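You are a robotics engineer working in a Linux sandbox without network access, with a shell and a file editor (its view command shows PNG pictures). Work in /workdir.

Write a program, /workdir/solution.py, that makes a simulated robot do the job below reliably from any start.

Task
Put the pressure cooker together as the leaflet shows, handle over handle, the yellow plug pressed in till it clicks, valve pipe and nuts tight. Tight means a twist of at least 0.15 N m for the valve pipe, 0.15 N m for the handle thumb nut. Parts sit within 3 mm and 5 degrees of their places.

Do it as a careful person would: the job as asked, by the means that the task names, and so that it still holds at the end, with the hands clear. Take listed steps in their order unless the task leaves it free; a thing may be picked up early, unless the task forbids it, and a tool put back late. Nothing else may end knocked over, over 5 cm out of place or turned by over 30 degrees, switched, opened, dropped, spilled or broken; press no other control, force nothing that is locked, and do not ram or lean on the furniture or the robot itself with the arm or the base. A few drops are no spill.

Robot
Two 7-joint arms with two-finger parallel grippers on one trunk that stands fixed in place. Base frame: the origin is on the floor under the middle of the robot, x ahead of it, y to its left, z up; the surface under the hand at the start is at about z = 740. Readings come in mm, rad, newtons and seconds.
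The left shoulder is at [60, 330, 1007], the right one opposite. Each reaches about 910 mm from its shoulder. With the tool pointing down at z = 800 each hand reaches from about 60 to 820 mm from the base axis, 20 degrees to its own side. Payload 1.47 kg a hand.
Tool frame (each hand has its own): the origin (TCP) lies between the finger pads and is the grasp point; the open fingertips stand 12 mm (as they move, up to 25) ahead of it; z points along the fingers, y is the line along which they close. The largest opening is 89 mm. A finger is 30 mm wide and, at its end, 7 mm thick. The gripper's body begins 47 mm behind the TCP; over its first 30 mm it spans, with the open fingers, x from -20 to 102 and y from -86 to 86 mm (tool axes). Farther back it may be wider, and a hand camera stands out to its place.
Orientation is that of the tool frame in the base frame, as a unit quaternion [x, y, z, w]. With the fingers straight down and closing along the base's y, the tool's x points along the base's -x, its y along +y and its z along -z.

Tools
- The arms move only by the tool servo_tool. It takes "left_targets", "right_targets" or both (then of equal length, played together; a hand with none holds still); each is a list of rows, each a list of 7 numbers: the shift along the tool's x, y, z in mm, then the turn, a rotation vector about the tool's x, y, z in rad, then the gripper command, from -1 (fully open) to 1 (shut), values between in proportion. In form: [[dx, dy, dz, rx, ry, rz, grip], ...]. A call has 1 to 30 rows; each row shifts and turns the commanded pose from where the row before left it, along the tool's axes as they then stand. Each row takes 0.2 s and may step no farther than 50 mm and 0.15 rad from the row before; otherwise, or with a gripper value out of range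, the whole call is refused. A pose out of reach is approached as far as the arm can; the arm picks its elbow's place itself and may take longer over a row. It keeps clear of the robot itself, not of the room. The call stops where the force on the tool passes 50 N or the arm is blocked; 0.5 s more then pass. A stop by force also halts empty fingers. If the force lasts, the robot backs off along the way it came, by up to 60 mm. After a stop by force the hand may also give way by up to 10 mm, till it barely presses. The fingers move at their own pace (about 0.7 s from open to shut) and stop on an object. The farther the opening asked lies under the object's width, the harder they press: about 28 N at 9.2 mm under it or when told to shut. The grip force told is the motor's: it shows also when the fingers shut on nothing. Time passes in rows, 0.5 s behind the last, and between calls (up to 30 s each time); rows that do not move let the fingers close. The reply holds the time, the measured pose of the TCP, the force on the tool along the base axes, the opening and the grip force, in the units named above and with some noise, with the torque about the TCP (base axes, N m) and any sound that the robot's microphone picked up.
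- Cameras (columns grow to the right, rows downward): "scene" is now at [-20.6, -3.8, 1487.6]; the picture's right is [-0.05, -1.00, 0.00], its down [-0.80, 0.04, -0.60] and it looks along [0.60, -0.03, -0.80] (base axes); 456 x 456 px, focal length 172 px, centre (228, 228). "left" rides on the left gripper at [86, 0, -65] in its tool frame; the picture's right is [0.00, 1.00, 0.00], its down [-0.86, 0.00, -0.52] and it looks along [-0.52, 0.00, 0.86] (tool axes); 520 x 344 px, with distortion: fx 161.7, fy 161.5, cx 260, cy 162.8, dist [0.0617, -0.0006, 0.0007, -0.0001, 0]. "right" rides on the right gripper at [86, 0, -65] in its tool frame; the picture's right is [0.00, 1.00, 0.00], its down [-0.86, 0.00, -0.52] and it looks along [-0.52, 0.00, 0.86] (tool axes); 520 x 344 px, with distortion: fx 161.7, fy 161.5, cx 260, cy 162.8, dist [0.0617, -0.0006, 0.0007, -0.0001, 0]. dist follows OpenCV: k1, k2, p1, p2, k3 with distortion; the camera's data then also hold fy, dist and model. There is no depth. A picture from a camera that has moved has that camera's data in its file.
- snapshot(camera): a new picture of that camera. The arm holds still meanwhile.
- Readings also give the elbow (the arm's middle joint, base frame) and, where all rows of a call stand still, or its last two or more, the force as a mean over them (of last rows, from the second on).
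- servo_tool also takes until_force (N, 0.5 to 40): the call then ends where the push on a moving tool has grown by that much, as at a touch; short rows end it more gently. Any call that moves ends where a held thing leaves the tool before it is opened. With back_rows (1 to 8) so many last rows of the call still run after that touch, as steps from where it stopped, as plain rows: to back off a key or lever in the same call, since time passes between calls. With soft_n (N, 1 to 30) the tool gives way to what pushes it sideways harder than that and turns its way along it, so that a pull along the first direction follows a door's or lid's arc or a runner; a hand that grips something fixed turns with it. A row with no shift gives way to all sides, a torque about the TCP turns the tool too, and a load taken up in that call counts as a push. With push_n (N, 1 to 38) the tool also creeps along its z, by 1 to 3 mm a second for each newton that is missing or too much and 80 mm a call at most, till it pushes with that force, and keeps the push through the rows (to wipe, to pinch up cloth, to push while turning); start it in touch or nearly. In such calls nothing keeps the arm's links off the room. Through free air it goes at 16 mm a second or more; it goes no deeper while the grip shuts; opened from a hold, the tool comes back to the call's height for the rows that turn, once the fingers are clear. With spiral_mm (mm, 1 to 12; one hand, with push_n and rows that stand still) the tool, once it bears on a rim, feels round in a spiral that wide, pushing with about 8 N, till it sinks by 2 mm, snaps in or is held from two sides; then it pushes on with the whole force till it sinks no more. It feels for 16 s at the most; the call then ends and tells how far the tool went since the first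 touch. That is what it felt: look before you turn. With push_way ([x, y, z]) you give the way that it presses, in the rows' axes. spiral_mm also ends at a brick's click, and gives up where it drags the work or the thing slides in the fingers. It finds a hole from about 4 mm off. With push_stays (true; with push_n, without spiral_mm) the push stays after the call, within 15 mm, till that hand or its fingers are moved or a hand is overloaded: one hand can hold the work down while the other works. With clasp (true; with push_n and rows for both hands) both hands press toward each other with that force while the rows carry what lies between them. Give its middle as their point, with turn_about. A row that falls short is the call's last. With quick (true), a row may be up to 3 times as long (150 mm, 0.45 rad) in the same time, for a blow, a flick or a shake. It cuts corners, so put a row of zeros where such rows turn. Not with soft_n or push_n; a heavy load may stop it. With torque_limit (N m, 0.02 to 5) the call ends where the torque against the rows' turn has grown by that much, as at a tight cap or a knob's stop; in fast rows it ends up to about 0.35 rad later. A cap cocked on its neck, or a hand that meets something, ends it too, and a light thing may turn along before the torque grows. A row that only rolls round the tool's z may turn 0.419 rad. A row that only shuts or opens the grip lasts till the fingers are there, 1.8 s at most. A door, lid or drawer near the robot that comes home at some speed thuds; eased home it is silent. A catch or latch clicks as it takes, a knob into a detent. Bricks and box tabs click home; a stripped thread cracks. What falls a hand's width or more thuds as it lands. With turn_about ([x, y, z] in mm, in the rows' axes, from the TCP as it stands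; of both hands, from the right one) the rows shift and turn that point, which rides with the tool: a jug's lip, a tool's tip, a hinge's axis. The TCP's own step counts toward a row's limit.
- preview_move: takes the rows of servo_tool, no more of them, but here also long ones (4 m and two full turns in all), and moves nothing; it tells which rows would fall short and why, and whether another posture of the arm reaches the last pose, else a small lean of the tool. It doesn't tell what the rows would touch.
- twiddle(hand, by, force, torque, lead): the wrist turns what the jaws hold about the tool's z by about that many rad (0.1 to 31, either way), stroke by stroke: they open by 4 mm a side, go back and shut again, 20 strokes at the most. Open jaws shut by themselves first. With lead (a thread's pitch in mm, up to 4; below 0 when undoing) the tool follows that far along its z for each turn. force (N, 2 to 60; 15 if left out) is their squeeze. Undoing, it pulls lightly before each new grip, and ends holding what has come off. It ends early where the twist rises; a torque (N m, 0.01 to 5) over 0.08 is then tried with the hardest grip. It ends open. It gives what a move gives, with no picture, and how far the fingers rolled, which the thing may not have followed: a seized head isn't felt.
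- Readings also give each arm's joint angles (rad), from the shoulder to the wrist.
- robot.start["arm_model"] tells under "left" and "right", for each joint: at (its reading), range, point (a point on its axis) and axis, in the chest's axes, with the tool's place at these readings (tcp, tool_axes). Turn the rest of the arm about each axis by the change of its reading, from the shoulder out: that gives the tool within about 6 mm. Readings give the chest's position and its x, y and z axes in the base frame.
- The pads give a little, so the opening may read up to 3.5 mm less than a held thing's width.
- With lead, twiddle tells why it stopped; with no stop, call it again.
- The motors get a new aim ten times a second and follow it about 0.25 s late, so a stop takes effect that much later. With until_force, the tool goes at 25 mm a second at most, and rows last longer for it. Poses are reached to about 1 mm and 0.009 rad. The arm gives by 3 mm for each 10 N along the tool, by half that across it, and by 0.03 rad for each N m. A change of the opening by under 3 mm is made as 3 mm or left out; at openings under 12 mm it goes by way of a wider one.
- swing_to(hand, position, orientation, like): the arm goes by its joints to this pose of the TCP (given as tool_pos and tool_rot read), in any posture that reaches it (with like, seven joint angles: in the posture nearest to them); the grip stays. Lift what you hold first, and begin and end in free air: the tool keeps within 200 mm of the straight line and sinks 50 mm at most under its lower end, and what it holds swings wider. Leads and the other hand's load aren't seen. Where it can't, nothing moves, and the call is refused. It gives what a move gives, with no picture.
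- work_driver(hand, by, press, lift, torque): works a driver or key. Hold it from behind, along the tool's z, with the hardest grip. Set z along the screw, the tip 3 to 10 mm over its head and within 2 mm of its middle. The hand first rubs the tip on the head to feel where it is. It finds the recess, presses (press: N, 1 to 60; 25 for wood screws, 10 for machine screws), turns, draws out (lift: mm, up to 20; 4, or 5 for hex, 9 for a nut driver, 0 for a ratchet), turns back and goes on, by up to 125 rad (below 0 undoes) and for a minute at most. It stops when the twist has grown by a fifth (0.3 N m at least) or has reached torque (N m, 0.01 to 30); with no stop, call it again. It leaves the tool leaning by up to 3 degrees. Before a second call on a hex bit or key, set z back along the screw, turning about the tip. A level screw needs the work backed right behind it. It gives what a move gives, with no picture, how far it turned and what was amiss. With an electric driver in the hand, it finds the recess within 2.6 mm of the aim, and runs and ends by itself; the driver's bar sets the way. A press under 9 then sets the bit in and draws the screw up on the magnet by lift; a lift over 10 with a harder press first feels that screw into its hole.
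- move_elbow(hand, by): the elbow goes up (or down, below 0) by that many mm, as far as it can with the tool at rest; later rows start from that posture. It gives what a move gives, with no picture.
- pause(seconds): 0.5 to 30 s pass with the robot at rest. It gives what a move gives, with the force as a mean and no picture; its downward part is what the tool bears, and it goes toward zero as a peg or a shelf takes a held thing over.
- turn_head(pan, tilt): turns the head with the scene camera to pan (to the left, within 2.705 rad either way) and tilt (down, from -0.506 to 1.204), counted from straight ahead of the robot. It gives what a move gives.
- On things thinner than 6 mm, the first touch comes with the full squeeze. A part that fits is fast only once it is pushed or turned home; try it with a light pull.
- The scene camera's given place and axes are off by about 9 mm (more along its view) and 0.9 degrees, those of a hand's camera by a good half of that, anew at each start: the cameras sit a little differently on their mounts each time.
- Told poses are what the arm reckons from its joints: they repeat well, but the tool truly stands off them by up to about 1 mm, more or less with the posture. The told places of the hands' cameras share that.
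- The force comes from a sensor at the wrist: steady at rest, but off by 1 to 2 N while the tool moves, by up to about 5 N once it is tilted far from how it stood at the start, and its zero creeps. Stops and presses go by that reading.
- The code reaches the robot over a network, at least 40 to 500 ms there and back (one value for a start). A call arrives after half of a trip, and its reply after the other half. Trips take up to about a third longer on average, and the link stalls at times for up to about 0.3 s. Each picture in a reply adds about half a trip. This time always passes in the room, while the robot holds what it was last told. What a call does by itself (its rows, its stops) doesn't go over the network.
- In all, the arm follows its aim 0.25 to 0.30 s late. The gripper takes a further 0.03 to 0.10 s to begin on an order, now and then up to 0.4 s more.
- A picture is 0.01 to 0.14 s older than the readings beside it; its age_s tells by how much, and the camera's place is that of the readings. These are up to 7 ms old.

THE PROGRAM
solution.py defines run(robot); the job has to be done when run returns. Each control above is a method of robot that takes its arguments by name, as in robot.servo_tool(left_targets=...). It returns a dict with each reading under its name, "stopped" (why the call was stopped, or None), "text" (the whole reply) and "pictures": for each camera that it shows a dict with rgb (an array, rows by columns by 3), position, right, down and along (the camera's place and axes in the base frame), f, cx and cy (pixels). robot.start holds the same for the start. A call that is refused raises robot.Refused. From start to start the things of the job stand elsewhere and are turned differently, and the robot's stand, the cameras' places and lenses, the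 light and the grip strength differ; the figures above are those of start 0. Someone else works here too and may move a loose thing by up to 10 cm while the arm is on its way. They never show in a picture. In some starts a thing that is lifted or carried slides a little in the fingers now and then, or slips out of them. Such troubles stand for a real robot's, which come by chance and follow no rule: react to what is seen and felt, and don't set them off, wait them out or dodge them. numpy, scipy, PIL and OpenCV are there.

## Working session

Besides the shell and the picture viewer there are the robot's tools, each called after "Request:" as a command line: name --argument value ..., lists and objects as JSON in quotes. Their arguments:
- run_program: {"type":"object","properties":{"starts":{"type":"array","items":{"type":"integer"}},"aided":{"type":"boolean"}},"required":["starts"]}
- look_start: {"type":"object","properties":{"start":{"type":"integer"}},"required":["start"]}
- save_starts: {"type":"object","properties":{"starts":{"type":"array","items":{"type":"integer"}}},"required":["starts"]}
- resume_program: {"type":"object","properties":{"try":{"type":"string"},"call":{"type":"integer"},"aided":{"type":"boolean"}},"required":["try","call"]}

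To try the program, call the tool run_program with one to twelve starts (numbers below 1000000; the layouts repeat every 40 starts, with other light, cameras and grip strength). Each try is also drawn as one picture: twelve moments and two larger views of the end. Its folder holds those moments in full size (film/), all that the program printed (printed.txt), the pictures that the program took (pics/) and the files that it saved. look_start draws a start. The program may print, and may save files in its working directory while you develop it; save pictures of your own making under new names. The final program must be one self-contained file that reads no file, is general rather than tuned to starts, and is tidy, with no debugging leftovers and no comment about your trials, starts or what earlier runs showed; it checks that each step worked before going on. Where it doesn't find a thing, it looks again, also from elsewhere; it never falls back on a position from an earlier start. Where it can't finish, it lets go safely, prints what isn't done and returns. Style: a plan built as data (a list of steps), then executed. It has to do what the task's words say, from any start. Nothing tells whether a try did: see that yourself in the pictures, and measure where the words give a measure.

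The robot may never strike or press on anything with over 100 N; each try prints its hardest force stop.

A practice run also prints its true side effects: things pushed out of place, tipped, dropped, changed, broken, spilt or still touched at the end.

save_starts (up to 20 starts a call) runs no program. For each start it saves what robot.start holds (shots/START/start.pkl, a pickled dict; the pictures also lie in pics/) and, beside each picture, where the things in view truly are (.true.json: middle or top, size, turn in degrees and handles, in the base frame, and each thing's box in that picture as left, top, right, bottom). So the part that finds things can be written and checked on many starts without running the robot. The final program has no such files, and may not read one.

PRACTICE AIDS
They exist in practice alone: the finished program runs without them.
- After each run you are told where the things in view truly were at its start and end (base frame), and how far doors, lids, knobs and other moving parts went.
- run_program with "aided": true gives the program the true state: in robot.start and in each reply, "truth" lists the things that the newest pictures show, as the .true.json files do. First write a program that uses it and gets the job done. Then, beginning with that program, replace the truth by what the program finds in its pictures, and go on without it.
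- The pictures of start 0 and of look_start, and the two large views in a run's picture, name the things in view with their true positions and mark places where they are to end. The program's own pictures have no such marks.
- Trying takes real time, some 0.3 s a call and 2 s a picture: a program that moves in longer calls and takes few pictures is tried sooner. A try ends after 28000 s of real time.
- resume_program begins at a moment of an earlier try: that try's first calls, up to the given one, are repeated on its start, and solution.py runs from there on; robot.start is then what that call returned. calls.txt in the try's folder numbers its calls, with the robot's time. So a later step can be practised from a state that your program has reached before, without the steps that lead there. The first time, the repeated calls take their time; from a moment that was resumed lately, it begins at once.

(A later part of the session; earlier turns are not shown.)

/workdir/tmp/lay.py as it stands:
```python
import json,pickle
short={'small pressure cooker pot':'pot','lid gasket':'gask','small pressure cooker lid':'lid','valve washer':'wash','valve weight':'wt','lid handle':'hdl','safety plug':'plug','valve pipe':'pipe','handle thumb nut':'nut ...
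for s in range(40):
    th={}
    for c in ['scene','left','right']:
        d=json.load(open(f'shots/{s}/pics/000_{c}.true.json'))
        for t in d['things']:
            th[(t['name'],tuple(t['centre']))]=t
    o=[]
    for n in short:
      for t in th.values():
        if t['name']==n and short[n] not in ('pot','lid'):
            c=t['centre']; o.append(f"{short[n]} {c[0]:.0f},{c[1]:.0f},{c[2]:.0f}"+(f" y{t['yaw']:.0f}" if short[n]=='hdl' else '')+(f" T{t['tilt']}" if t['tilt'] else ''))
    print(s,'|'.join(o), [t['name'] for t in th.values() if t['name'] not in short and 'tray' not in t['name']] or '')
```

```bash
cd /workdir && ls && wc -l src/* && cat src/a_head.py src/b_solids.py
```

```text
__pycache__
build.sh
dev.py
lib0.py
mont.py
pics
runs
shots
solution.py
src
start0
tmp
truthlib.py
vis0.py
   80 src/a_head.py
  117 src/b_solids.py
  154 src/c_view.py
   70 src/d_ring.py
   32 src/dbg.py
  123 src/m_arm.py
  576 total
"""Assemble the pressure cooker as its leaflet shows.

Lengths are in mm, forces in N, angles in rad unless a name says otherwise.
"""
from collections import namedtuple
from dataclasses import dataclass, field

import cv2
import numpy as np
from scipy.optimize import least_squares
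from scipy.spatial.transform import Rotation

# ---------------------------------------------------------------- geometry

X, Y, Z = np.eye(3)
rad = np.radians
norm = np.linalg.norm


def vec(*values):
    return np.array(values, float)


def unit(v):
    return v / np.maximum(norm(v, axis=-1, keepdims=True), 1e-9)


def turn(rotvec):
    return Rotation.from_rotvec(rotvec).as_matrix()


def rotvec(matrix):
    return Rotation.from_matrix(matrix).as_rotvec()


def wrap(angle):
    return (angle + np.pi) % (2 * np.pi) - np.pi


def heading(v):
    return float(np.arctan2(v[1], v[0]))


def toward(angle):
    return vec(np.cos(angle), np.sin(angle), 0)


class Pose:
    """A rigid placement: origin p and axes R."""

    def __init__(self, p=(0, 0, 0), R=np.eye(3)):
        self.p, self.R = np.array(p, float), np.array(R, float)

    def __matmul__(self, other):
        if isinstance(other, Pose):
            return Pose(self.p + self.R @ other.p, self.R @ other.R)
        return self.p + np.asarray(other, float) @ self.R.T

    def inverse(self):
        return Pose(-self.R.T @ self.p, self.R.T)

    def shifted(self, by):
        return Pose(self.p + by, self.R)

    def nudged(self, by):
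        """The pose moved by a shift and a rotation vector in its own axes."""
        return self @ Pose(by[:3], turn(by[3:]))

    @property
    def yaw(self):
        return heading(self.R[:, 0])

    @property
    def tilt(self):
        return float(np.arccos(np.clip(self.R[2, 2], -1, 1)))


def upright(p, yaw=0.0):
    return Pose(p, turn(Z * yaw))


# ---------------------------------------------------------------- solids

SKIN = 0.1


def slab(start, way, low, high):
    """The stretch of start + t * way, for t from 0 to 1, that lies between low and high."""
    way = np.where(np.abs(way) < 1e-9, 1e-9, way)
    a, b = (low + SKIN - start) / way, (high - SKIN - start) / way
    return np.maximum(np.minimum(a, b), 0), np.minimum(np.maximum(a, b), 1)


def segment(a, b):
    """Points along a straight edge, and their tangents."""
    count = int(np.clip(norm(b - a) / 1.6, 1, 24))
    share = (np.arange(count)[:, None] + 0.5) / count
    return a + share * (b - a), np.tile(unit(b - a), (count, 1))


def circle(centre, radius):
    """Points round a level circle, and their tangents."""
    a = np.linspace(0, 2 * np.pi, int(np.clip(4 * radius, 20, 120)), endpoint=False)
    out = np.stack([np.cos(a), np.sin(a), 0 * a], 1)
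    return centre + radius * out, np.cross(Z, out)


class Tube(namedtuple("Tube", "inner outer low high x", defaults=(0.0,))):
    """An upright tube or rod, with its axis at (x, 0)."""

    def hides(self, pts, eye):
        way = eye - pts
        t0, t1 = slab(pts[..., 2], way[..., 2], self.low, self.high)
        start, way = pts[..., :2] - (self.x, 0), way[..., :2]
        nearest = np.clip(-(start * way).sum(-1) / ((way * way).sum(-1) + 1e-9), t0, t1)
        r0, r1, least = (norm(start + way * t[..., None], axis=-1) for t in (t0, t1, nearest))
        return (t0 < t1) & (least < self.outer - SKIN) & (np.maximum(r0, r1) > self.inner + SKIN)

    def edges(self, eye):
        """Its circles, and its sides as seen from eye."""
        axis = X * self.x
        found = [circle(axis + Z * z, r) for r in (self.inner, self.outer) if r for z in (self.low, self.high)]
        gap = norm((eye - axis)[:2])
        if gap > 1.2 * self.outer:
            for side in (-1, 1):
                foot = axis + self.outer * toward(heading(eye - axis) + side * np.arccos(self.outer / gap))
                found.append(segment(foot + Z * self.low, foot + Z * self.high))
        return found


class Box(namedtuple("Box", "x0 x1 y0 y1 low high")):
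    def hides(self, pts, eye):
        t0, t1 = slab(pts, eye - pts, np.array(self[::2]), np.array(self[1::2]))
        return t0.max(-1) < t1.min(-1)

    def edges(self, eye):
        xs, ys, zs = self[:2], self[2:4], self[4:]
        return ([segment(vec(xs[0], y, z), vec(xs[1], y, z)) for y in ys for z in zs]
                + [segment(vec(x, ys[0], z), vec(x, ys[1], z)) for x in xs for z in zs]
                + [segment(vec(x, y, zs[0]), vec(x, y, zs[1])) for x in xs for y in ys])


def hidden(solids, pose, pts, eye):
    """Which of the points the solids at pose hide from eye."""
    back = pose.inverse()
    pts, eye = back @ pts, back @ eye
    return np.any([solid.hides(pts, eye) for solid in solids], 0)


# ---------------------------------------------------------------- the robot's hand

FULL_OPENING = 88.8
CAMERA_AXES = turn([-0.4260, -0.4259, 1.5285])
CAMERAS = {"left": Pose((86.1, 0.7, -65.5), CAMERA_AXES), "right": Pose((87.0, -0.85, -65.7), CAMERA_AXES)}


def tip_length(opening):
    """How far the fingertips stand ahead of the TCP at this opening."""
    return float(np.interp(opening, [0, 11, 22, 36, 53, 71, 89], [24.5, 25.0, 24.9, 24.2, 22.1, 18.1, 12.0]))


def hand_solids(opening):
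    """Boxes round the fingers and the gripper's body, in the tool frame."""
    half, tip = opening / 2, tip_length(opening)
    boxes = [Box(-30, 30, -90, 90, -90, -45)]
    for side in (-1, 1):
        boxes += [Box(-16.5, 17, *sorted((side * (half + 0.5), side * (half + 10))), -50, tip + 0.5),
                  Box(-20, 22, *sorted((side * (half + 2), side * (half + 45))), -50, tip - 33)]
    return boxes


# ---------------------------------------------------------------- the parts
# Each has its origin under its middle. Pot, lid and handle have theirs on the
# cooker's axis, with x along the handles.

TABLE = 740.0
TRAY = TABLE + 4
FLANGE, LIP = 117.0, 123.0
BOSS_TOP, STEM_TOP = 35.6, 47.0
SOCKET_X, SOCKET_TOP = -50.0, 29.3
BRACKET_TOP, STUD_TOP, STUDS_X = 17.0, 42.0, (94.0, 136.0)
TAB_TOP = 12.0

POT = [Tube(80, 83.3, 0, LIP), Tube(83.3, 94.3, FLANGE - 3, FLANGE),
       Box(83, 150, -12, 12, 98, 111), Box(150, 234, -13.7, 13.7, 98, 129.5)]
GASKET = [Tube(85.7, 93.4, 0, 8)]
LID = [Tube(0, 99.2, 0, 13.5), Tube(0, 96.5, 13.5, 16.5), Tube(0, 14, 22, BOSS_TOP), Tube(0, 3.9, BOSS_TOP, STEM_TOP - 1),
       Tube(5.6, 8.6, 20, SOCKET_TOP, SOCKET_X), Box(80.3, 145.9, -13, 13, 14.5, BRACKET_TOP),
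       *(Tube(0, 2.8, BRACKET_TOP, STUD_TOP - 0.5, x) for x in STUDS_X)]
PLUG = [Tube(0, 4.7, 0, 8), Tube(0, 7.9, 8, 19.3)]
WASHER = [Tube(4.3, 10.9, 0, 3)]
PIPE = [Tube(0, 10.9, 0, 13.7), Tube(0, 3.3, 13.7, 29.3)]
WEIGHT = [Tube(0, 13.8, 0, 16), Tube(0, 13.9, 16, 24)]
HANDLE = [Box(82.3, 150, -13.8, 13.8, 0, TAB_TOP), Box(150, 234, -13, 13, 0, 17),
          *(Tube(3.55, 3.6, TAB_TOP - 0.01, TAB_TOP, x) for x in STUDS_X)]
NUT = [Tube(0, 6.8, 0, 5), Tube(3, 10.8, 5, 16)]
```

```bash
cd /workdir && cat src/c_view.py src/d_ring.py src/m_arm.py
```

```text
# ---------------------------------------------------------------- pictures

def sample(image, uv, how=cv2.INTER_LINEAR):
    """The image's values at the pixel places uv, of any shape; zero outside."""
    flat = np.nan_to_num(uv, nan=-99).astype(np.float32).reshape(-1, 2)
    count = len(flat)
    flat = np.concatenate([flat, np.zeros((-count % 1024, 2), np.float32)]).reshape(-1, 1024, 2)
    got = cv2.remap(image, flat, None, how)
    return got.reshape(-1, *image.shape[2:])[:count].reshape(*uv.shape[:-1], *image.shape[2:])


class View:
    """One picture with its camera. mount corrects the told pose of the camera."""

    def __init__(self, picture, mount=np.zeros(6), side=None, opening=FULL_OPENING):
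        axes = np.stack([picture[key] for key in ("right", "down", "along")], 1)
        self.told = Pose(picture["position"], Rotation.from_matrix(axes).as_matrix())
        self.camera = self.told.nudged(mount)
        self.focal = vec(picture["f"], picture.get("fy", picture["f"]))
        self.centre = vec(picture["cx"], picture["cy"]) - 0.5
        self.dist = picture.get("dist", np.zeros(5))
        self.rgb = picture["rgb"].astype(np.float32)
        self.tool = self.told @ CAMERAS[side].inverse() if side else None
        self.covers = [(hand_solids(opening), self.tool)] if side else []

    def shows(self, pts, covers=()):
        """Which points lie in the picture, with neither the hand nor one of the covers before them."""
        uv = np.nan_to_num(self.project(pts), nan=-1)
        seen = ((uv > 3) & (uv < np.array(self.rgb.shape[1::-1]) - 4)).all(-1)
        for solids, pose in (*self.covers, *covers):
            seen &= ~hidden(solids, pose, pts, self.camera.p)
        return seen

    def project(self, pts, camera=None):
        local = (camera or self.camera).inverse() @ pts
        depth = np.where(local[..., 2] > 5, local[..., 2], np.nan)
        x, y = local[..., 0] / depth, local[..., 1] / depth
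        k1, k2, p1, p2, k3 = self.dist
        r2 = np.minimum(x * x + y * y, 8)
        k = 1 + r2 * (k1 + r2 * (k2 + r2 * k3))
        bent = np.stack([x * k + 2 * p1 * x * y + p2 * (r2 + 2 * x * x),
                         y * k + 2 * p2 * x * y + p1 * (r2 + 2 * y * y)], -1)
        return bent * self.focal + self.centre

    def outline(self, solids, pose, covers=()):
        """The edges of the solids at pose that show here: points and tangents in their own frame."""
        eye = pose.inverse() @ self.camera.p
        pts, tangents = map(np.concatenate, zip(*[edge for solid in solids for edge in solid.edges(eye)]))
        seen = self.shows(pose @ pts, [(solids, pose), *covers])
        return pts[seen], tangents[seen]

    def normals(self, pose, pts, tangents, camera=None):
        uv = self.project(pose @ pts, camera)
        along = unit(self.project(pose @ (pts + 0.2 * tangents), camera) - uv)
        return uv, along[:, ::-1] * (1, -1)

    def snap(self, uv, normals, reach):
        """The clearest edge along each normal within reach pixels: its offset and its strength."""
        offsets = np.arange(-reach - 0.5, reach + 0.51, 0.25)
        across = uv[:, None] + normals[:, None] * offsets[:, None]
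        side = normals[:, None, ::-1] * (0.7, -0.7)
        profile = sum(sample(self.rgb, across + k * side, cv2.INTER_CUBIC) for k in (-1, 0, 1)) / 3
        slope = norm(profile[:, 4:] - profile[:, :-4], axis=-1)
        offsets = offsets[2:-2]
        peaks = (slope[:, 1:-1] >= slope[:, :-2]) & (slope[:, 1:-1] > slope[:, 2:])
        merit = peaks * np.sqrt(slope[:, 1:-1]) * np.exp(-0.5 * (offsets[1:-1] / reach) ** 2)
        best, rows = merit.argmax(1) + 1, np.arange(len(uv))
        a, b, c = (slope[rows, best + k] for k in (-1, 0, 1))
        fine = np.clip(0.5 * (a - c) / np.minimum(a - 2 * b + c, -1e-6), -0.5, 0.5)
        return offsets[best] + 0.25 * fine, b * peaks.any(1)

    def rays(self, uv):
        """Unit rays through the pixel places, in the camera's axes."""
        bent = (uv - self.centre) / self.focal
        flat = cv2.undistortPointsIter(bent.reshape(-1, 1, 2), np.eye(3), np.asarray(self.dist, float), None, None,
                                       (cv2.TERM_CRITERIA_COUNT, 30, 0)).reshape(-1, 2)
        return unit(np.c_[flat, np.ones(len(flat))])

    def on_level(self, uv, z):
        """Where the rays through the pixel places meet the height z."""
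        rays = self.rays(uv) @ self.camera.R.T
        return self.camera.p + rays * ((z - self.camera.p[2]) / np.minimum(rays[:, 2:], -1e-3))

    def clarity(self, uv, normals):
        """From 0 to 1: how clearly an edge with this normal runs through each pixel place."""
        if not hasattr(self, "tensor"):
            smooth = cv2.GaussianBlur(self.rgb, (0, 0), 0.7)
            gx, gy = (cv2.Sobel(smooth, -1, *axis, scale=1 / 8) for axis in ((1, 0), (0, 1)))
            self.tensor = np.stack([(gx * gx).sum(2), (gx * gy).sum(2), (gy * gy).sum(2)], -1)
        xx, xy, yy = np.moveaxis(sample(self.tensor, uv), -1, 0)
        nx, ny = normals[..., 0], normals[..., 1]
        across = np.maximum(xx * nx * nx + 2 * xy * nx * ny + yy * ny * ny, 0)
        slope = np.maximum(np.sqrt(across) - 1.2 * np.sqrt(np.maximum(xx + yy - across, 0)), 0)
        return slope / (slope + 12)


def search(view, solids, poses, span, step, covers=()):
    """Of the poses, each shifted level by up to span, the one whose edges show best; and how well."""
    ticks = np.arange(-span, span + step / 2, step)
    shifts = np.stack([*np.meshgrid(ticks, ticks), np.zeros((len(ticks),) * 2)], -1).reshape(-1, 3)
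    best = (0.0, poses[0])
    for pose in poses:
        pts, tangents = view.outline(solids, pose, covers)
        if len(pts) >= 10:
            normals = view.normals(pose, pts, tangents)[1]
            scores = view.clarity(view.project((pose @ pts) + shifts[:, None]), normals).mean(1)
            if scores.max() > best[0]:
                best = (float(scores.max()), pose.shifted(shifts[scores.argmax()]))
    return best[::-1]


LEVEL = vec(5, 5, 0, 0, 0, 0)
LEVEL_TURNED = vec(5, 5, 0, 0, 0, 0.2)
LOOSE = vec(5, 5, 3, 0.05, 0.05, 0.2)


def fit(views, solids, pose, freedom, reaches=(2.5, 1.8, 1.3), covers=(), axes=np.eye(3), pivot=np.zeros(3)):
    """Move the solids onto their edges in the views.

    freedom is how far they may shift along and turn about the axes, round pivot.
    Returns the pose and the share of the edge points that found an edge.
    """
    free, start, amounts, share = freedom > 0, pose, np.zeros(np.count_nonzero(freedom)), 0.0
    frame = Pose(start @ pivot, axes)

    def placed(values):
        change = np.zeros(6)
        change[free] = values * freedom[free]
        return frame.nudged(change) @ frame.inverse() @ start

    for reach in reaches:
        matches = []
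        for view in views:
            pts, tangents = view.outline(solids, pose, covers)
            if len(pts):
                uv, normals = view.normals(pose, pts, tangents)
                offsets, strength = view.snap(uv, normals, reach)
                matches.append((view, pts, uv + normals * offsets[:, None], normals, strength))
        if sum(len(match[1]) for match in matches) < 10:
            return pose, 0.0
        strength = np.concatenate([match[4] for match in matches])

        def gaps(values):
            at = placed(values)
            return np.nan_to_num(np.concatenate([((view.project(at @ pts) - goal) * normals).sum(1)
                                                 for view, pts, goal, normals, _ in matches]))

        amounts = least_squares(lambda values: np.r_[gaps(values) * strength / (strength + 15), 0.3 * values],
                                amounts, loss="cauchy", f_scale=reach / 5, diff_step=1e-4, max_nfev=15).x
        pose = placed(amounts)
        share = float(np.mean((np.abs(gaps(amounts)) < 0.8) & (strength > 6)))
    return pose, share


# ---------------------------------------------------------------- the gasket as a gauge

def redness(rgb):
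    r, g, b = np.moveaxis(rgb, -1, 0)
    return (r - g - np.maximum(g - b, 0)) / (r + 12)


def ring_rim(view, guess):
    """Rays, in the camera's axes, through the outer rim of the red ring that lies near guess."""
    red = (redness(cv2.GaussianBlur(view.rgb, (0, 0), 0.7)) > 0.2).astype(np.uint8)
    contours = [c[::2, 0] for c in cv2.findContours(red, cv2.RETR_LIST, cv2.CHAIN_APPROX_NONE)[0] if len(c) > 40]
    if not contours:
        return np.zeros((0, 3))
    uv = np.concatenate(contours).astype(float)
    soft = cv2.GaussianBlur(red.astype(np.float32), (0, 0), 1.2)
    normals = -unit(np.stack([sample(cv2.Sobel(soft, -1, *axis), uv) for axis in ((1, 0), (0, 1))], 1))
    offsets, strength = view.snap(uv + 0.7 * normals, normals, 1.5)
    uv += (offsets[:, None] + 0.7) * normals
    here, beyond = (view.on_level(uv + k * normals, guess[2] + 6) for k in (0, 1))
    radial = (here - guess) * (1, 1, 0)
    good = ((np.abs(norm(radial, axis=1) - 93) < 22) & ((unit(beyond - here) * unit(radial)).sum(1) > 0.3)
            & (strength > 8) & view.shows(here) & view.shows(here + 6 * unit(radial)))
    return view.rays(uv[good])


def rim_gaps(camera, rays, ring):
    """By how many pixels each ray misses the outer rim of the gasket at pose ring."""
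    corner, local = 2.0, ring.inverse() @ camera
    ways = rays @ local.R.T
    sink = np.minimum(ways[:, 2:], -0.02)
    low, high = (norm((local.p + ways * (z - local.p[2]) / sink)[:, :2], axis=1) for z in (corner, 8 - corner))
    gap = (np.minimum(low, high) - (93.55 - corner)) / np.hypot(1, (high - low) / (8 - 2 * corner)) - corner
    return gap * 160 * sink[:, 0] / (4 - local.p[2])


def solve_mount(views, guess):
    """The camera's true seat on the hand, from views of the gasket lying near guess.

    Returns the correction, the gasket's place, and the worst view's misfit in pixels.
    """
    rims = [ring_rim(view, guess) for view in views]
    if min(map(len, rims)) < 30:
        return np.zeros(6), guess, np.inf
    scale = vec(5, 5, 5, 0.01, 0.01, 0.01, 50, 50, 0.2)

    def gaps(x):
        ring = Pose(vec(x[6], x[7], 0) + guess)
        return [rim_gaps(view.told.nudged(x[:6]), rim, ring) + x[8] for view, rim in zip(views, rims)]

    x = np.zeros(9)
    for width in (3, 0.3):
        x = least_squares(lambda x: np.concatenate([*gaps(x), 0.3 * x / scale]), x,
                          loss="cauchy", f_scale=width, x_scale=scale).x
    return x[:6], guess + vec(x[6], x[7], 0), max(float(np.median(np.abs(gap))) for gap in gaps(x))


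def fit_ring(view, guess, tilting=False):
    """The gasket's pose near the pose guess, and its misfit in pixels."""
    rim = ring_rim(view, guess.p)
    if len(rim) < 30:
        return guess, np.inf
    freedom = vec(20, 20, 10, 0.2, 0.2, 0) if tilting else vec(20, 20, 0, 0, 0, 0)
    x = np.zeros(6)
    for width in (3, 0.3):
        x = least_squares(lambda x: np.r_[rim_gaps(view.camera, rim, guess.nudged(x * freedom)), 0.2 * x], x,
                          loss="cauchy", f_scale=width).x
    pose = guess.nudged(x * freedom)
    return pose, float(np.median(np.abs(rim_gaps(view.camera, rim, pose))))


# ---------------------------------------------------------------- arms

DOWN = np.diag([-1.0, 1.0, -1.0])
SHOULDERS = {"left": vec(60, 330, 1007), "right": vec(60, -330, 1007)}


class Trouble(Exception):
    """A step did not go as it should."""


def pointing_down(yaw):
    """Tool axes with the fingers down and the camera looking toward yaw."""
    return turn(Z * yaw) @ DOWN


def camera_over(p, height, yaw, back=0.0):
    """The tool pose that puts the camera this high over p, and back from it by so much."""
    axes = pointing_down(yaw)
    return Pose(p + Z * height - back * toward(yaw) - axes @ CAMERAS["right"].p, axes)


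class Arm:
    """One arm: its readings, the pose last commanded, and moves in base coordinates."""

    def __init__(self, robot, readings, side):
        self.robot, self.readings, self.side = robot, readings, side
        self.shoulder = SHOULDERS[side]
        self.aim, self.grip = self.tool, -1.0
        self.mount = np.zeros(6)

    def read(self, name):
        return np.array(self.readings[f"{self.side}_{name}"], float)

    @property
    def tool(self):
        return Pose(self.read("tool_pos"), Rotation.from_quat(self.read("tool_rot")).as_matrix())

    @property
    def opening(self):
        return float(self.read("gripper_width"))

    def call(self, name, **options):
        reply = getattr(self.robot, name)(**options)
        self.readings.update(reply)
        return reply

    def bearing(self, p):
        return heading(p - self.shoulder)

    def roll(self, pose):
        """The last joint's angle at this pose, from the middle of its range, with the elbow up."""
        return wrap(self.bearing(pose.p) - heading(pose.R[:, 1]) - np.pi / 2)

    def slack(self, pose):
        """How far the arm is from being stretched out at this pose."""
        axis = pose.R[:, 2]
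        wrist = pose.p - 247 * axis - self.shoulder
        return 648 - norm(wrist - 76 * unit(wrist - axis * (wrist @ axis)))

    def way_to(self, goal, step, angle=0.14):
        """Poses along the straight way to goal, rolling the way that the last joint allows."""
        start = self.aim
        normal = np.cross(start.R[:, 2], goal.R[:, 2])
        swing = unit(normal) * np.arctan2(norm(normal), start.R[:, 2] @ goal.R[:, 2])
        twist = heading((start.R.T @ turn(-swing) @ goal.R)[:, 0])
        joint = self.read("joint angles")[6] * (1 if self.side == "right" else -1)
        wanted = self.roll(goal) - joint - wrap(self.bearing(goal.p) - self.bearing(start.p))
        twist = wanted + wrap(twist - wanted)
        count = int(np.ceil(max(norm(goal.p - start.p) / step, np.hypot(norm(swing), twist) / angle, 1)))
        return [Pose(start.p + s * (goal.p - start.p), turn(s * swing) @ start.R @ turn(Z * s * twist))
                for s in np.arange(1, count + 1) / count]

    def follow(self, poses, **options):
        """Go through the poses, one row each. Returns the last reply."""
        for first in range(0, len(poses), 30):
            rows = []
            for pose in poses[first:first + 30]:
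                change, self.aim = self.aim.inverse() @ pose, pose
                rows.append([float(v) for v in (*change.p, *rotvec(change.R), self.grip)])
            reply = self.call("servo_tool", **{f"{self.side}_targets": rows}, **options)
            if reply["stopped"] or options or norm(self.tool.p - self.aim.p) > 4:
                self.aim = self.tool
            else:
                off = self.aim.inverse() @ self.tool
                self.aim = self.aim.nudged(0.25 * np.r_[off.p, rotvec(off.R)])
            if reply["stopped"]:
                break
        return reply

    def move(self, *goals, step=45.0):
        """Go through free air by way of the goals."""
        start, poses = self.aim, []
        for goal in goals:
            poses += self.way_to(goal, step)
            self.aim = goal
        self.aim = start
        reply = self.follow(poses)
        if reply["stopped"] or norm(self.tool.p - goals[-1].p) > 6:
            raise Trouble(f"the {self.side} arm did not get through: {reply['stopped'] or 'it fell short'}")

    def set_opening(self, opening):
        self.grip = float(np.clip(1 - 2 * opening / FULL_OPENING, -1, 1))
        return self.follow([self.aim])

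    def settle(self, goal, within=0.4):
        """Go to goal, and correct a few times for what the arm stays off it sideways."""
        self.move(goal)
        for _ in range(4):
            off = (goal.p - self.tool.p) * (1, 1, 0)
            if norm(off) < within:
                break
            self.follow([self.aim.shifted(0.8 * off)])

    def touch(self, way, force, step=1.5):
        """Go along way till the push has grown by force. Tells whether it has."""
        reply = self.follow(self.way_to(self.aim.shifted(way), step), until_force=force)
        return bool(reply["stopped"])

    def look(self):
        picture = self.robot.snapshot(camera=self.side)["pictures"][self.side]
        return View(picture, self.mount, self.side, self.opening)
```

```bash
cd /workdir && cat src/dbg.py build.sh dev.py truthlib.py; ls tmp; cat runs/012_start3/calls.txt | tail -15; ls runs
```

```text
import pickle, re
np.set_printoptions(precision=1,suppress=True,linewidth=160)
SHORT={'small pressure cooker pot':'pot','lid gasket':'gasket','small pressure cooker lid':'lid','valve washer':'washer','valve weight':'weight','lid handle':'handle','safety plug':'plug','valve pipe':'pipe','handle thumb nut':'nut'}
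def truths(r,only=None):
    return {SHORT[t['name']]+('2' if t['name']=='handle thumb nut' and any(u['name']==t['name'] for u in r['truth'][:i]) else ''):(t['centre'],t['yaw'],t['tilt']) for i,t in enumerate(r.get('truth',[])) if t['name'] in SHORT and (only is None or SHORT[t['name']] in only)}
def say(arm,tag,r=None):
    extra=''
    if r is not None:
        extra=' | '.join(l for l in r['text'].split('\n') if not re.match(r'(t:|left_|right_|chest|head pan|left joints|right joints)',l))[:420]
    print(tag,'t',arm.readings['t'],arm.tool.p,'F',arm.read('force'),'T',list(arm.readings[arm.side+'_wrist_torque']),'w',arm.opening,'gf',arm.read('grip_force'),'j7',arm.read('joint angles')[6],extra)
def keep(arm,name,only=()):
    r=arm.robot.snapshot(camera=arm.side); p=dict(r['pictures'][arm.side]); p.update(opening=arm.opening,tool=(arm.tool.p,arm.tool.R),mount=arm.mount,side=arm.side)
    pickle.dump((p,r.get('truth')),open(name+'.pkl','wb'))
    if only: print(name,truths(r,only))
    return View(p,arm.mount,arm.side,arm.opening)
def pp(P): return f"{P.p.round(2).tolist()} yaw {np.degrees(P.yaw):.1f} tilt {np.degrees(P.tilt):.1f}"
def calib(A,c,h):
    V=[]
    A.move(Pose(vec(c[0]-40,c[1],max(c[2]+h+60,A.aim.p[2])),pointing_down(rad(180))))
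    for i,(yaw,d) in enumerate(((110,(-40,0,0)),(250,(-40,0,0)),(180,(-120,70,10)),(180,(-120,-70,10)),(180,(-100,0,90)))):
        A.move(Pose(c+Z*h+d,pointing_down(rad(yaw)))); V.append(keep(A,f'cal{A.side}{i}'))
    A.mount,p,e=solve_mount(V,c); print('mount',A.mount.round(4).tolist(),p,e); return p
def arms(robot):
    rd=dict(robot.start)
    if 'left_tool_pos' not in rd: rd.update(robot.pause(seconds=.5))
    L=Arm(robot,rd,'left'); R=Arm(robot,rd,'right')
    for A in (L,R): A.grip=1.0 if A.read('grip_force')>5 else float(np.clip(1-2*A.opening/88.8,-1,1))
    return L,R
def find(A,name,solids,guess,top,h,yaw,free=LEVEL,span=6,back=15):
    A.move(camera_over(guess.p+Z*top,h,yaw,back)); v=keep(A,name)
    P,sc=search(v,solids,[guess],span,.75); P,q=fit([v],solids,P,free); print(name,pp(P),round(sc,2),round(q,2)); return P
#!/bin/bash
# usage: build.sh [test file]
cd /workdir; cat src/[a-z]_*.py > solution.py; if [ -n "$1" ]; then cat src/dbg.py "$1" >> solution.py; fi; python3 -m py_compile solution.py
import glob,pickle,json,sys,os
for f in sorted(glob.glob('/workdir/src/[a-z]_*.py')): exec(compile(open(f).read(),f,'exec'))
from PIL import Image
np.set_printoptions(precision=2,suppress=True,linewidth=160)
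def pic(path):
    if path.endswith('.pkl'): return pickle.load(open(path,'rb'))[0]
    d=json.load(open(path[:-4]+'.json')); d={k:(np.array(v) if isinstance(v,list) else v) for k,v in d.items()}
    d['rgb']=np.array(Image.open(path).convert('RGB')); return d
def draw(view,items,centre=None,half=None,size=600,gain=1.0,flip=True):
    """items: list of (solids,pose[,others]) or arrays of 3D points"""
    P=[]
    for it in items:
        if isinstance(it,np.ndarray): P.append(view.project(it.reshape(-1,3)))
        else:
            pts,_=view.outline(*it); P.append(view.project(it[1]@pts))
    A=np.concatenate(P) if P else np.zeros((0,2))
    if centre is None: c=(np.nanmin(A,0)+np.nanmax(A,0))/2
    else: c=view.project(np.array(centre,float)) if len(centre)==3 else np.array(centre,float)
    if half is None: half=np.nanmax(np.abs(A-c))*1.15+4
    s=size/(2*half)*(-1 if flip else 1)
    M=np.array([[s,0,size/2-s*c[0]],[0,s,size/2-s*c[1]]])
    im=np.clip(255*(np.clip(cv2.warpAffine(view.rgb,M,(size,size),flags=cv2.INTER_CUBIC),0,255)/255)**(1/gain),0,255).astype(np.uint8)
    for k,a in enumerate(P):
        for q in a:
            if np.isfinite(q).all(): cv2.circle(im,tuple(np.round((M[:,:2]@q+M[:,2])*16).astype(int).clip(-99999,99999).tolist()),18,[(0,255,0),(255,0,255),(0,255,255)][k%3],-1,cv2.LINE_AA,4)
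    return im
def sheet(ims,cols,out='/workdir/tmp/m.png'):
    h=max(i.shape[0] for i in ims); w=max(i.shape[1] for i in ims)
    W=np.zeros((h*((len(ims)+cols-1)//cols),w*cols,3),np.uint8)
    for i,im in enumerate(ims): W[(i//cols)*h:(i//cols)*h+im.shape[0],(i%cols)*w:(i%cols)*w+im.shape[1]]=im
    Image.fromarray(W).save(out)
def gfit(pics,model,x0,reaches=(4,3,2,1.5,1.5),prior=None,mount=None,verbose=True):
    """model(x)->list of (solids,pose); mount(x)->6 vector. shapes may depend on x."""
    x=np.array(x0,float)
    for reach in reaches:
        obs=[]
        for p in pics:
            v=View(p,mount(x))
            for k,(solids,pose) in enumerate(model(x)):
                eye=pose.inverse()@v.camera.p
                pts,tg=map(np.concatenate,zip(*[e for s in solids for e in s.edges(eye)]))
                keep=v.shows(pose@pts,[(solids,pose)])
                if keep.sum()<3: continue
                uv,n=v.normals(pose,pts[keep],tg[keep]); off,st=v.snap(uv,n,reach)
                J=[]
                for i in range(len(x)):
                    y=x.copy(); y[i]+=1e-4; s2,p2=model(y)[k]
                    q=np.concatenate([e[0] for s in s2 for e in s.edges(eye)])
                    J.append(((v.project(p2@q[keep],v.told.nudged(mount(y)))-uv)*n).sum(1)/1e-4 if len(q)==len(pts) else np.zeros(len(uv)))
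                obs.append((np.array(J).T,off,np.sqrt(st/(st+25))))
        J,off,w=map(np.concatenate,zip(*obs)); ok=np.isfinite(J).all(1); J,off,w=J[ok],off[ok],w[ok]
        pr=np.array(prior,float)
        r=least_squares(lambda d:np.r_[w*(J@d-off),(x+d-x0)/pr*.3],np.zeros(len(x)),loss='cauchy',f_scale=reach/6)
        x=x+r.x
    if verbose: print('n',len(off),'med',np.median(np.abs(J@r.x-off)).round(2))
    return x

def view(path,mount=np.zeros(6),side=None):
    p=pic(path); return View(p,p.get('mount',mount),p.get('side',side),p.get('opening',88.8))
import json,pickle,numpy as np
short={'small pressure cooker pot':'pot','lid gasket':'gask','small pressure cooker lid':'lid','valve washer':'wash','valve weight':'wt','lid handle':'hdl','safety plug':'plug','valve pipe':'pipe','handle thumb nut':'nut'}
def truth(s):
    th={}
    for c in ['scene','left','right']:
        d=json.load(open(f'/workdir/shots/{s%40}/pics/000_{c}.true.json'))
        for t in d['things']: th[(t['name'],tuple(t['centre']))]=t
    o={}
    for t in th.values(): o.setdefault(short.get(t['name'],t['name']),[]).append(t)
    return o
M.pkl
NOM.pkl
lay.py
m.png
m2.png
ml.npy
mr.npy
t1.py
t10.py
t11.py
t2.py
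t3.py
t4.py
t5.py
t6.py
t7.py
t8.py
t9.py
x1.py
70 122.6 s servo_tool
71 123.6 s servo_tool
72 125.0 s servo_tool
73 126.8 s servo_tool
74 128.1 s pause
75 128.3 s snapshot
76 133.4 s servo_tool
77 133.7 s snapshot
78 135.0 s servo_tool
79 137.9 s servo_tool
80 138.2 s snapshot
81 139.7 s servo_tool
82 141.1 s servo_tool
83 141.4 s snapshot
84 145.6 s servo_tool
002_start1
004_start5
005_start5
006_start0
007_start0
008_start0
009_start0
010_start22
010_start3
010_start9
011_start3
012_start3
```

```bash
cd /workdir && cat tmp/x1.py; ls runs/012_start3 runs/012_start3/film runs/012_start3/pics; cat runs/012_start3/printed.txt | cut -c1-400; python3 tmp/lay.py | cut -c1-260
```

```text
def run(robot):
    L,R=arms(robot)
    R.mount=vec(2.45, -0.5236, 0.6546, 0.0057, -0.0046, -0.0043)
    L.mount=solve_mount([View(pickle.load(open(f'/workdir/runs/011_start3/calleft{i}.pkl','rb'))[0],side='left') for i in range(5)],vec(549,-20,857))[0]; print(L.mount.round(4).tolist())
    L.move(camera_over(vec(550,-20,863),140,rad(200),30)); v=keep(L,'potl')
    pot,q=fit([v],POT+[Tube(85.7,93.4,FLANGE,FLANGE+8)],upright((549.5,-20.5,740),rad(180)),LEVEL_TURNED); print('pot',pp(pot),q)
    lid=upright(vec(658,340,744)-23.5*toward(rad(166)),rad(166))
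    L.move(Pose((560,330,1000),pointing_down(rad(180))))
    lid=find(L,'lid',LID,lid,20,150,rad(166),LEVEL_TURNED)
    rel=Pose(Z*(23.5+24.6),pointing_down(rad(90)))
    G=lid@rel
    L.set_opening(50); L.move(G.shifted(Z*40)); L.settle(G); say(L,'grip',L.set_opening(0))
    L.move(G.shifted(Z*40),step=8); say(L,'lift',L.call('pause',seconds=.5)); keep(L,'lidheld',['lid'])
    G=pot@Pose(Z*(FLANGE+8+6))@rel
    L.move(Pose((L.aim.p[0],L.aim.p[1],G.p[2]+20),L.aim.R),G.shifted(Z*20),step=25); keep(L,'lidover',['lid'])
    L.settle(G); print(L.touch(-Z*30,6)); say(L,'down'); keep(L,'liddown',['lid','gasket','pot'])
    say(L,'open',L.set_opening(50)); L.move(L.aim.shifted(Z*60),step=20); keep(L,'lidon',['lid','gasket','pot'])
    L.move(Pose((400,420,1020),pointing_down(rad(180))))
runs/012_start3:
calls.txt
film
film.png
lid.pkl
liddown.pkl
lidheld.pkl
lidon.pkl
lidover.pkl
pics
potl.pkl
printed.txt
solution.py

runs/012_start3/film:
00_0s.png
01_11s.png
02_23s.png
03_40s.png
04_54s.png
05_68s.png
06_80s.png
07_93s.png
08_105s.png
09_119s.png
10_133s.png
11_146s.png

runs/012_start3/pics:
076_left.json
076_left.png
078_left.json
078_left.png
082_left.json
082_left.png
095_left.json
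095_left.png
098_left.json
098_left.png
101_left.json
101_left.png
105_left.json
105_left.png
[-10.5776, -0.4714, 0.5326, 0.0031, 0.0107, -0.0059]
pot [549.31, -20.54, 740.0] yaw 179.8 tilt 0.0 0.7482419127988749
lid [680.03, 335.52, 744.0] yaw 166.0 tilt 0.0 0.57 0.8
grip t 125.0 [680.1 335.1 792.4] F [-0.1  0.3  0.1] T [-0.04, -0.16, 0.02] w 27.9 gf 27.8 j7 1.258 
lift t 128.1 [679.8 335.7 831.8] F [ 0.1  0.1 -3. ] T [-0.02, 0.01, -0.01] w 27.9 gf 28.2 j7 1.262 
lidheld {'lid': ([657.0, 341.0, 807.0], 166.0, 0)}
lidover {'lid': ([525.0, -20.0, 907.0], 179.0, 0)}
True
down t 137.9 [549.3 -20.3 908.1] F [-0.8  0.2 -1.5] T [0.03, -0.12, 0.03] w 27.9 gf 27.6 j7 2.183 
liddown {'pot': ([479.0, -20.0, 805.0], 180.0, 0), 'gasket': ([549.0, -21.0, 861.0], -90.0, 0), 'lid': ([526.0, -20.0, 877.0], 179.0, 0)}
open t 139.7 [548.8 -20.6 908.1] F [-0.1  0.   0.1] T [-0.01, -0.01, -0.01] w 50.4 gf 0.0 j7 2.189 
lidon {'pot': ([479.0, -20.0, 805.0], 180.0, 0), 'gasket': ([549.0, -21.0, 861.0], -90.0, 0), 'lid': ([526.0, -21.0, 877.0], 179.0, 0)}
0 gask 663,-367,756|wash 688,-333,753|wt 623,-367,757|hdl 509,292,753 y-89|plug 513,-365,754|pipe 682,-402,759|nut 463,-350,752|nut 518,-444,752 
1 gask 660,-343,756|wash 685,-308,753|wt 620,-344,757|hdl 505,334,753 y-87|plug 498,-317,752 T90|pipe 681,-378,759|nut 482,-182,748|nut 530,-443,752 
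2 gask 715,-335,756|wash 740,-300,753|wt 544,-305,757|hdl 554,315,753 y-91|plug 590,-332,752 T90|pipe 735,-370,759|nut 520,-245,752|nut 582,-411,752 
3 gask 665,-335,756|wash 690,-300,753|wt 625,-335,757|hdl 511,377,753 y-104|plug 515,-335,754|pipe 685,-370,759|nut 484,-273,752|nut 525,-405,752 
4 gask 715,-285,756|wash 740,-250,753|wt 594,-250,757|hdl 568,368,753 y-73|plug 547,-292,752 T90|pipe 735,-320,759|nut 521,-184,752|nut 571,-382,752 
5 gask 660,-244,756|wash 687,-210,753|wt 498,-299,757|hdl 489,380,753 y-85|plug 490,-331,752 T90|pipe 678,-280,759|nut 511,-137,752|nut 527,-245,752 
6 gask 715,-335,756|wash 740,-300,753|wt 578,-308,757|hdl 540,299,753 y-90|plug 595,-395,752 T90|pipe 735,-370,759|nut 552,-252,752|nut 559,-357,752 
7 gask 715,-335,756|wash 740,-300,753|wt 675,-335,757|hdl 542,284,753 y-91|plug 561,-358,752 T90|pipe 825,-194,751 T90|nut 534,-183,748|nut 560,-395,752 
8 gask 715,-285,756|wash 740,-250,753|wt 675,-285,757|hdl 548,387,753 y86|plug 575,-264,752 T90|pipe 735,-320,759|nut 522,-253,752|nut 568,-339,752 
9 gask 665,-285,756|wash 690,-250,753|wt 625,-285,757|hdl 494,356,753 y-93|plug 505,-386,752 T90|pipe 685,-320,759|nut 533,-230,752|nut 535,-338,752 
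10 gask 715,-285,756|wash 740,-250,753|wt 675,-285,757|hdl 556,365,753 y-94|plug 581,-279,752 T90|pipe 735,-320,759|nut 561,-126,748|nut 595,-382,752 
11 gask 665,-285,756|wash 690,-250,753|wt 625,-285,757|hdl 497,375,753 y-89|plug 534,-311,752 T90|pipe 829,-345,751 T90|nut 464,-335,752|nut 501,-247,752 
12 gask 660,-249,756|wash 686,-216,753|wt 620,-248,757|hdl 478,387,753 y-89|plug 535,-314,752 T90|pipe 678,-285,759|nut 469,-163,752|nut 491,-259,752 
13 gask 665,-285,756|wash 690,-250,753|wt 498,-371,757|hdl 504,323,753 y-87|plug 522,-239,752 T90|pipe 685,-320,759|nut 469,-219,752|nut 544,-327,752 
14 gask 715,-285,756|wash 740,-250,753|wt 675,-285,757|hdl 543,374,753 y-86|plug 584,-239,752 T90|pipe 735,-320,759|nut 546,-112,748|nut 540,-358,752 
15 gask 665,-235,756|wash 690,-200,753|wt 625,-235,757|hdl 511,409,753 y-91|plug 524,-201,752 T90|pipe 685,-270,759|nut 513,-81,748|nut 503,-240,752 ['yellow t-shirt']
16 gask 715,-285,756|wt 675,-285,757|hdl 536,389,753 y-96|plug 568,-265,752 T90|pipe 735,-320,759|nut 541,-186,752|nut 583,-340,752 
17 gask 665,-385,756|wash 690,-350,753|wt 505,-390,757|hdl 518,294,753 y-107|plug 512,-481,752 T90|pipe 685,-420,759|nut 478,-336,752|nut 510,-445,752 
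18 gask 663,-396,756|wash 689,-361,753|wt 623,-395,757|hdl 493,148,753 y-81|plug 491,-382,752 T90|pipe 682,-431,759|nut 514,-236,748|nut 503,-478,752 
19 gask 712,-286,756|wash 738,-252,753|wt 672,-285,757|hdl 553,375,753 y-86|plug 594,-263,752 T90|pipe 731,-322,759|nut 550,-196,752|nut 553,-374,752 
20 gask 665,-235,756|wash 690,-200,753|wt 625,-235,757|hdl 480,395,753 y-101|plug 519,-185,752 T90|pipe 685,-270,759|nut 479,-286,752|nut 523,-316,752 
21 gask 665,-385,756|wash 690,-350,753|wt 625,-385,757|hdl 490,216,753 y-88|plug 526,-467,752 T90|pipe 685,-420,759|nut 510,-208,748|nut 491,-420,752 
22 gask 665,-285,756|wash 690,-250,753|wt 625,-285,757|hdl 496,333,753 y-94|plug 513,-308,752 T90|pipe 685,-320,759|nut 464,-253,752|nut 537,-242,752 
23 gask 713,-205,756|wash 738,-170,753|wt 673,-205,757|hdl 559,519,753 y-97|plug 580,-186,752 T90|pipe 733,-240,759|nut 521,-146,752|nut 548,-292,752 
24 gask 665,-285,756|wash 690,-250,753|wt 625,-285,757|hdl 485,325,753 y-82|plug 517,-244,752 T90|pipe 685,-320,759|nut 498,-184,752|nut 508,-323,752 
25 gask 715,-335,756|wash 740,-300,753|wt 675,-335,757|hdl 562,247,753 y-70|plug 565,-335,754|pipe 735,-370,759|nut 552,-248,752|nut 594,-401,752 
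26 gask 715,-335,756|wash 740,-300,753|wt 675,-335,757|hdl 547,290,753 y-80|plug 548,-383,752 T90|pipe 735,-370,759|nut 517,-257,752|nut 564,-425,752 
27 gask 665,-235,756|wash 690,-200,753|wt 625,-235,757|hdl 502,418,753 y-93|plug 497,-316,752 T90|pipe 685,-270,759|nut 515,-92,748|nut 521,-274,752 
28 gask 714,-291,756|wash 740,-257,753|wt 674,-290,757|hdl 548,344,753 y-87|plug 564,-286,754|pipe 733,-327,759|nut 584,-228,752|nut 557,-346,752 
29 gask 715,-285,756|wash 740,-250,753|wt 675,-285,757|hdl 550,432,753 y-107|plug 576,-239,752 T90|pipe 735,-320,759|nut 509,-149,748|nut 579,-367,752 
30 gask 665,-235,756|wash 690,-200,753|wt 625,-235,757|hdl 469,421,753 y-91|plug 523,-208,752 T90|pipe 685,-270,759|nut 473,-51,748|nut 516,-244,752 
31 gask 715,-335,756|wash 740,-300,753|wt 675,-335,757|hdl 545,349,753 y-106|plug 543,-431,752 T90|pipe 735,-370,759|nut 517,-165,748|nut 586,-323,752 
32 gask 665,-335,756|wash 690,-300,753|wt 625,-335,757|hdl 469,356,753 y-90|plug 517,-289,752 T90|pipe 685,-370,759|nut 509,-184,748|nut 521,-329,752 
33 gask 664,-275,756|wash 681,-236,753|wt 625,-283,757|hdl 510,382,753 y-91|plug 517,-306,754|pipe 734,-165,755 T90|nut 500,-155,748|nut 539,-402,752 
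34 gask 715,-235,756|wash 740,-200,753|wt 675,-235,757|hdl 513,426,753 y-88|plug 558,-312,752 T90|pipe 735,-270,759|nut 545,-67,748|nut 575,-272,752 
35 gask 665,-335,756|wash 690,-300,753|wt 625,-335,757|hdl 499,372,753 y76|plug 551,-320,752 T90|pipe 685,-370,759|nut 472,-292,752|nut 510,-395,752 
36 gask 665,-285,756|wash 690,-250,753|wt 625,-285,757|hdl 507,351,753 y-80|plug 542,-247,752 T90|pipe 795,-298,751 T90|nut 464,-287,752|nut 510,-345,752 
37 gask 665,-285,756|wash 690,-250,753|wt 625,-285,757|hdl 509,345,753 y-89|plug 547,-254,752 T90|pipe 685,-320,759|nut 474,-290,752|nut 542,-323,752 
38 gask 715,-285,756|wash 740,-250,753|wt 675,-285,757|hdl 558,354,753 y-98|plug 544,-300,752 T90|pipe 735,-320,759|nut 512,-124,748|nut 580,-267,752 
39 gask 664,-395,756|wash 689,-360,753|wt 624,-395,757|hdl 502,274,753 y-85|plug 531,-408,752 T90|pipe 685,-430,759|nut 487,-325,752|nut 497,-473,752 
```

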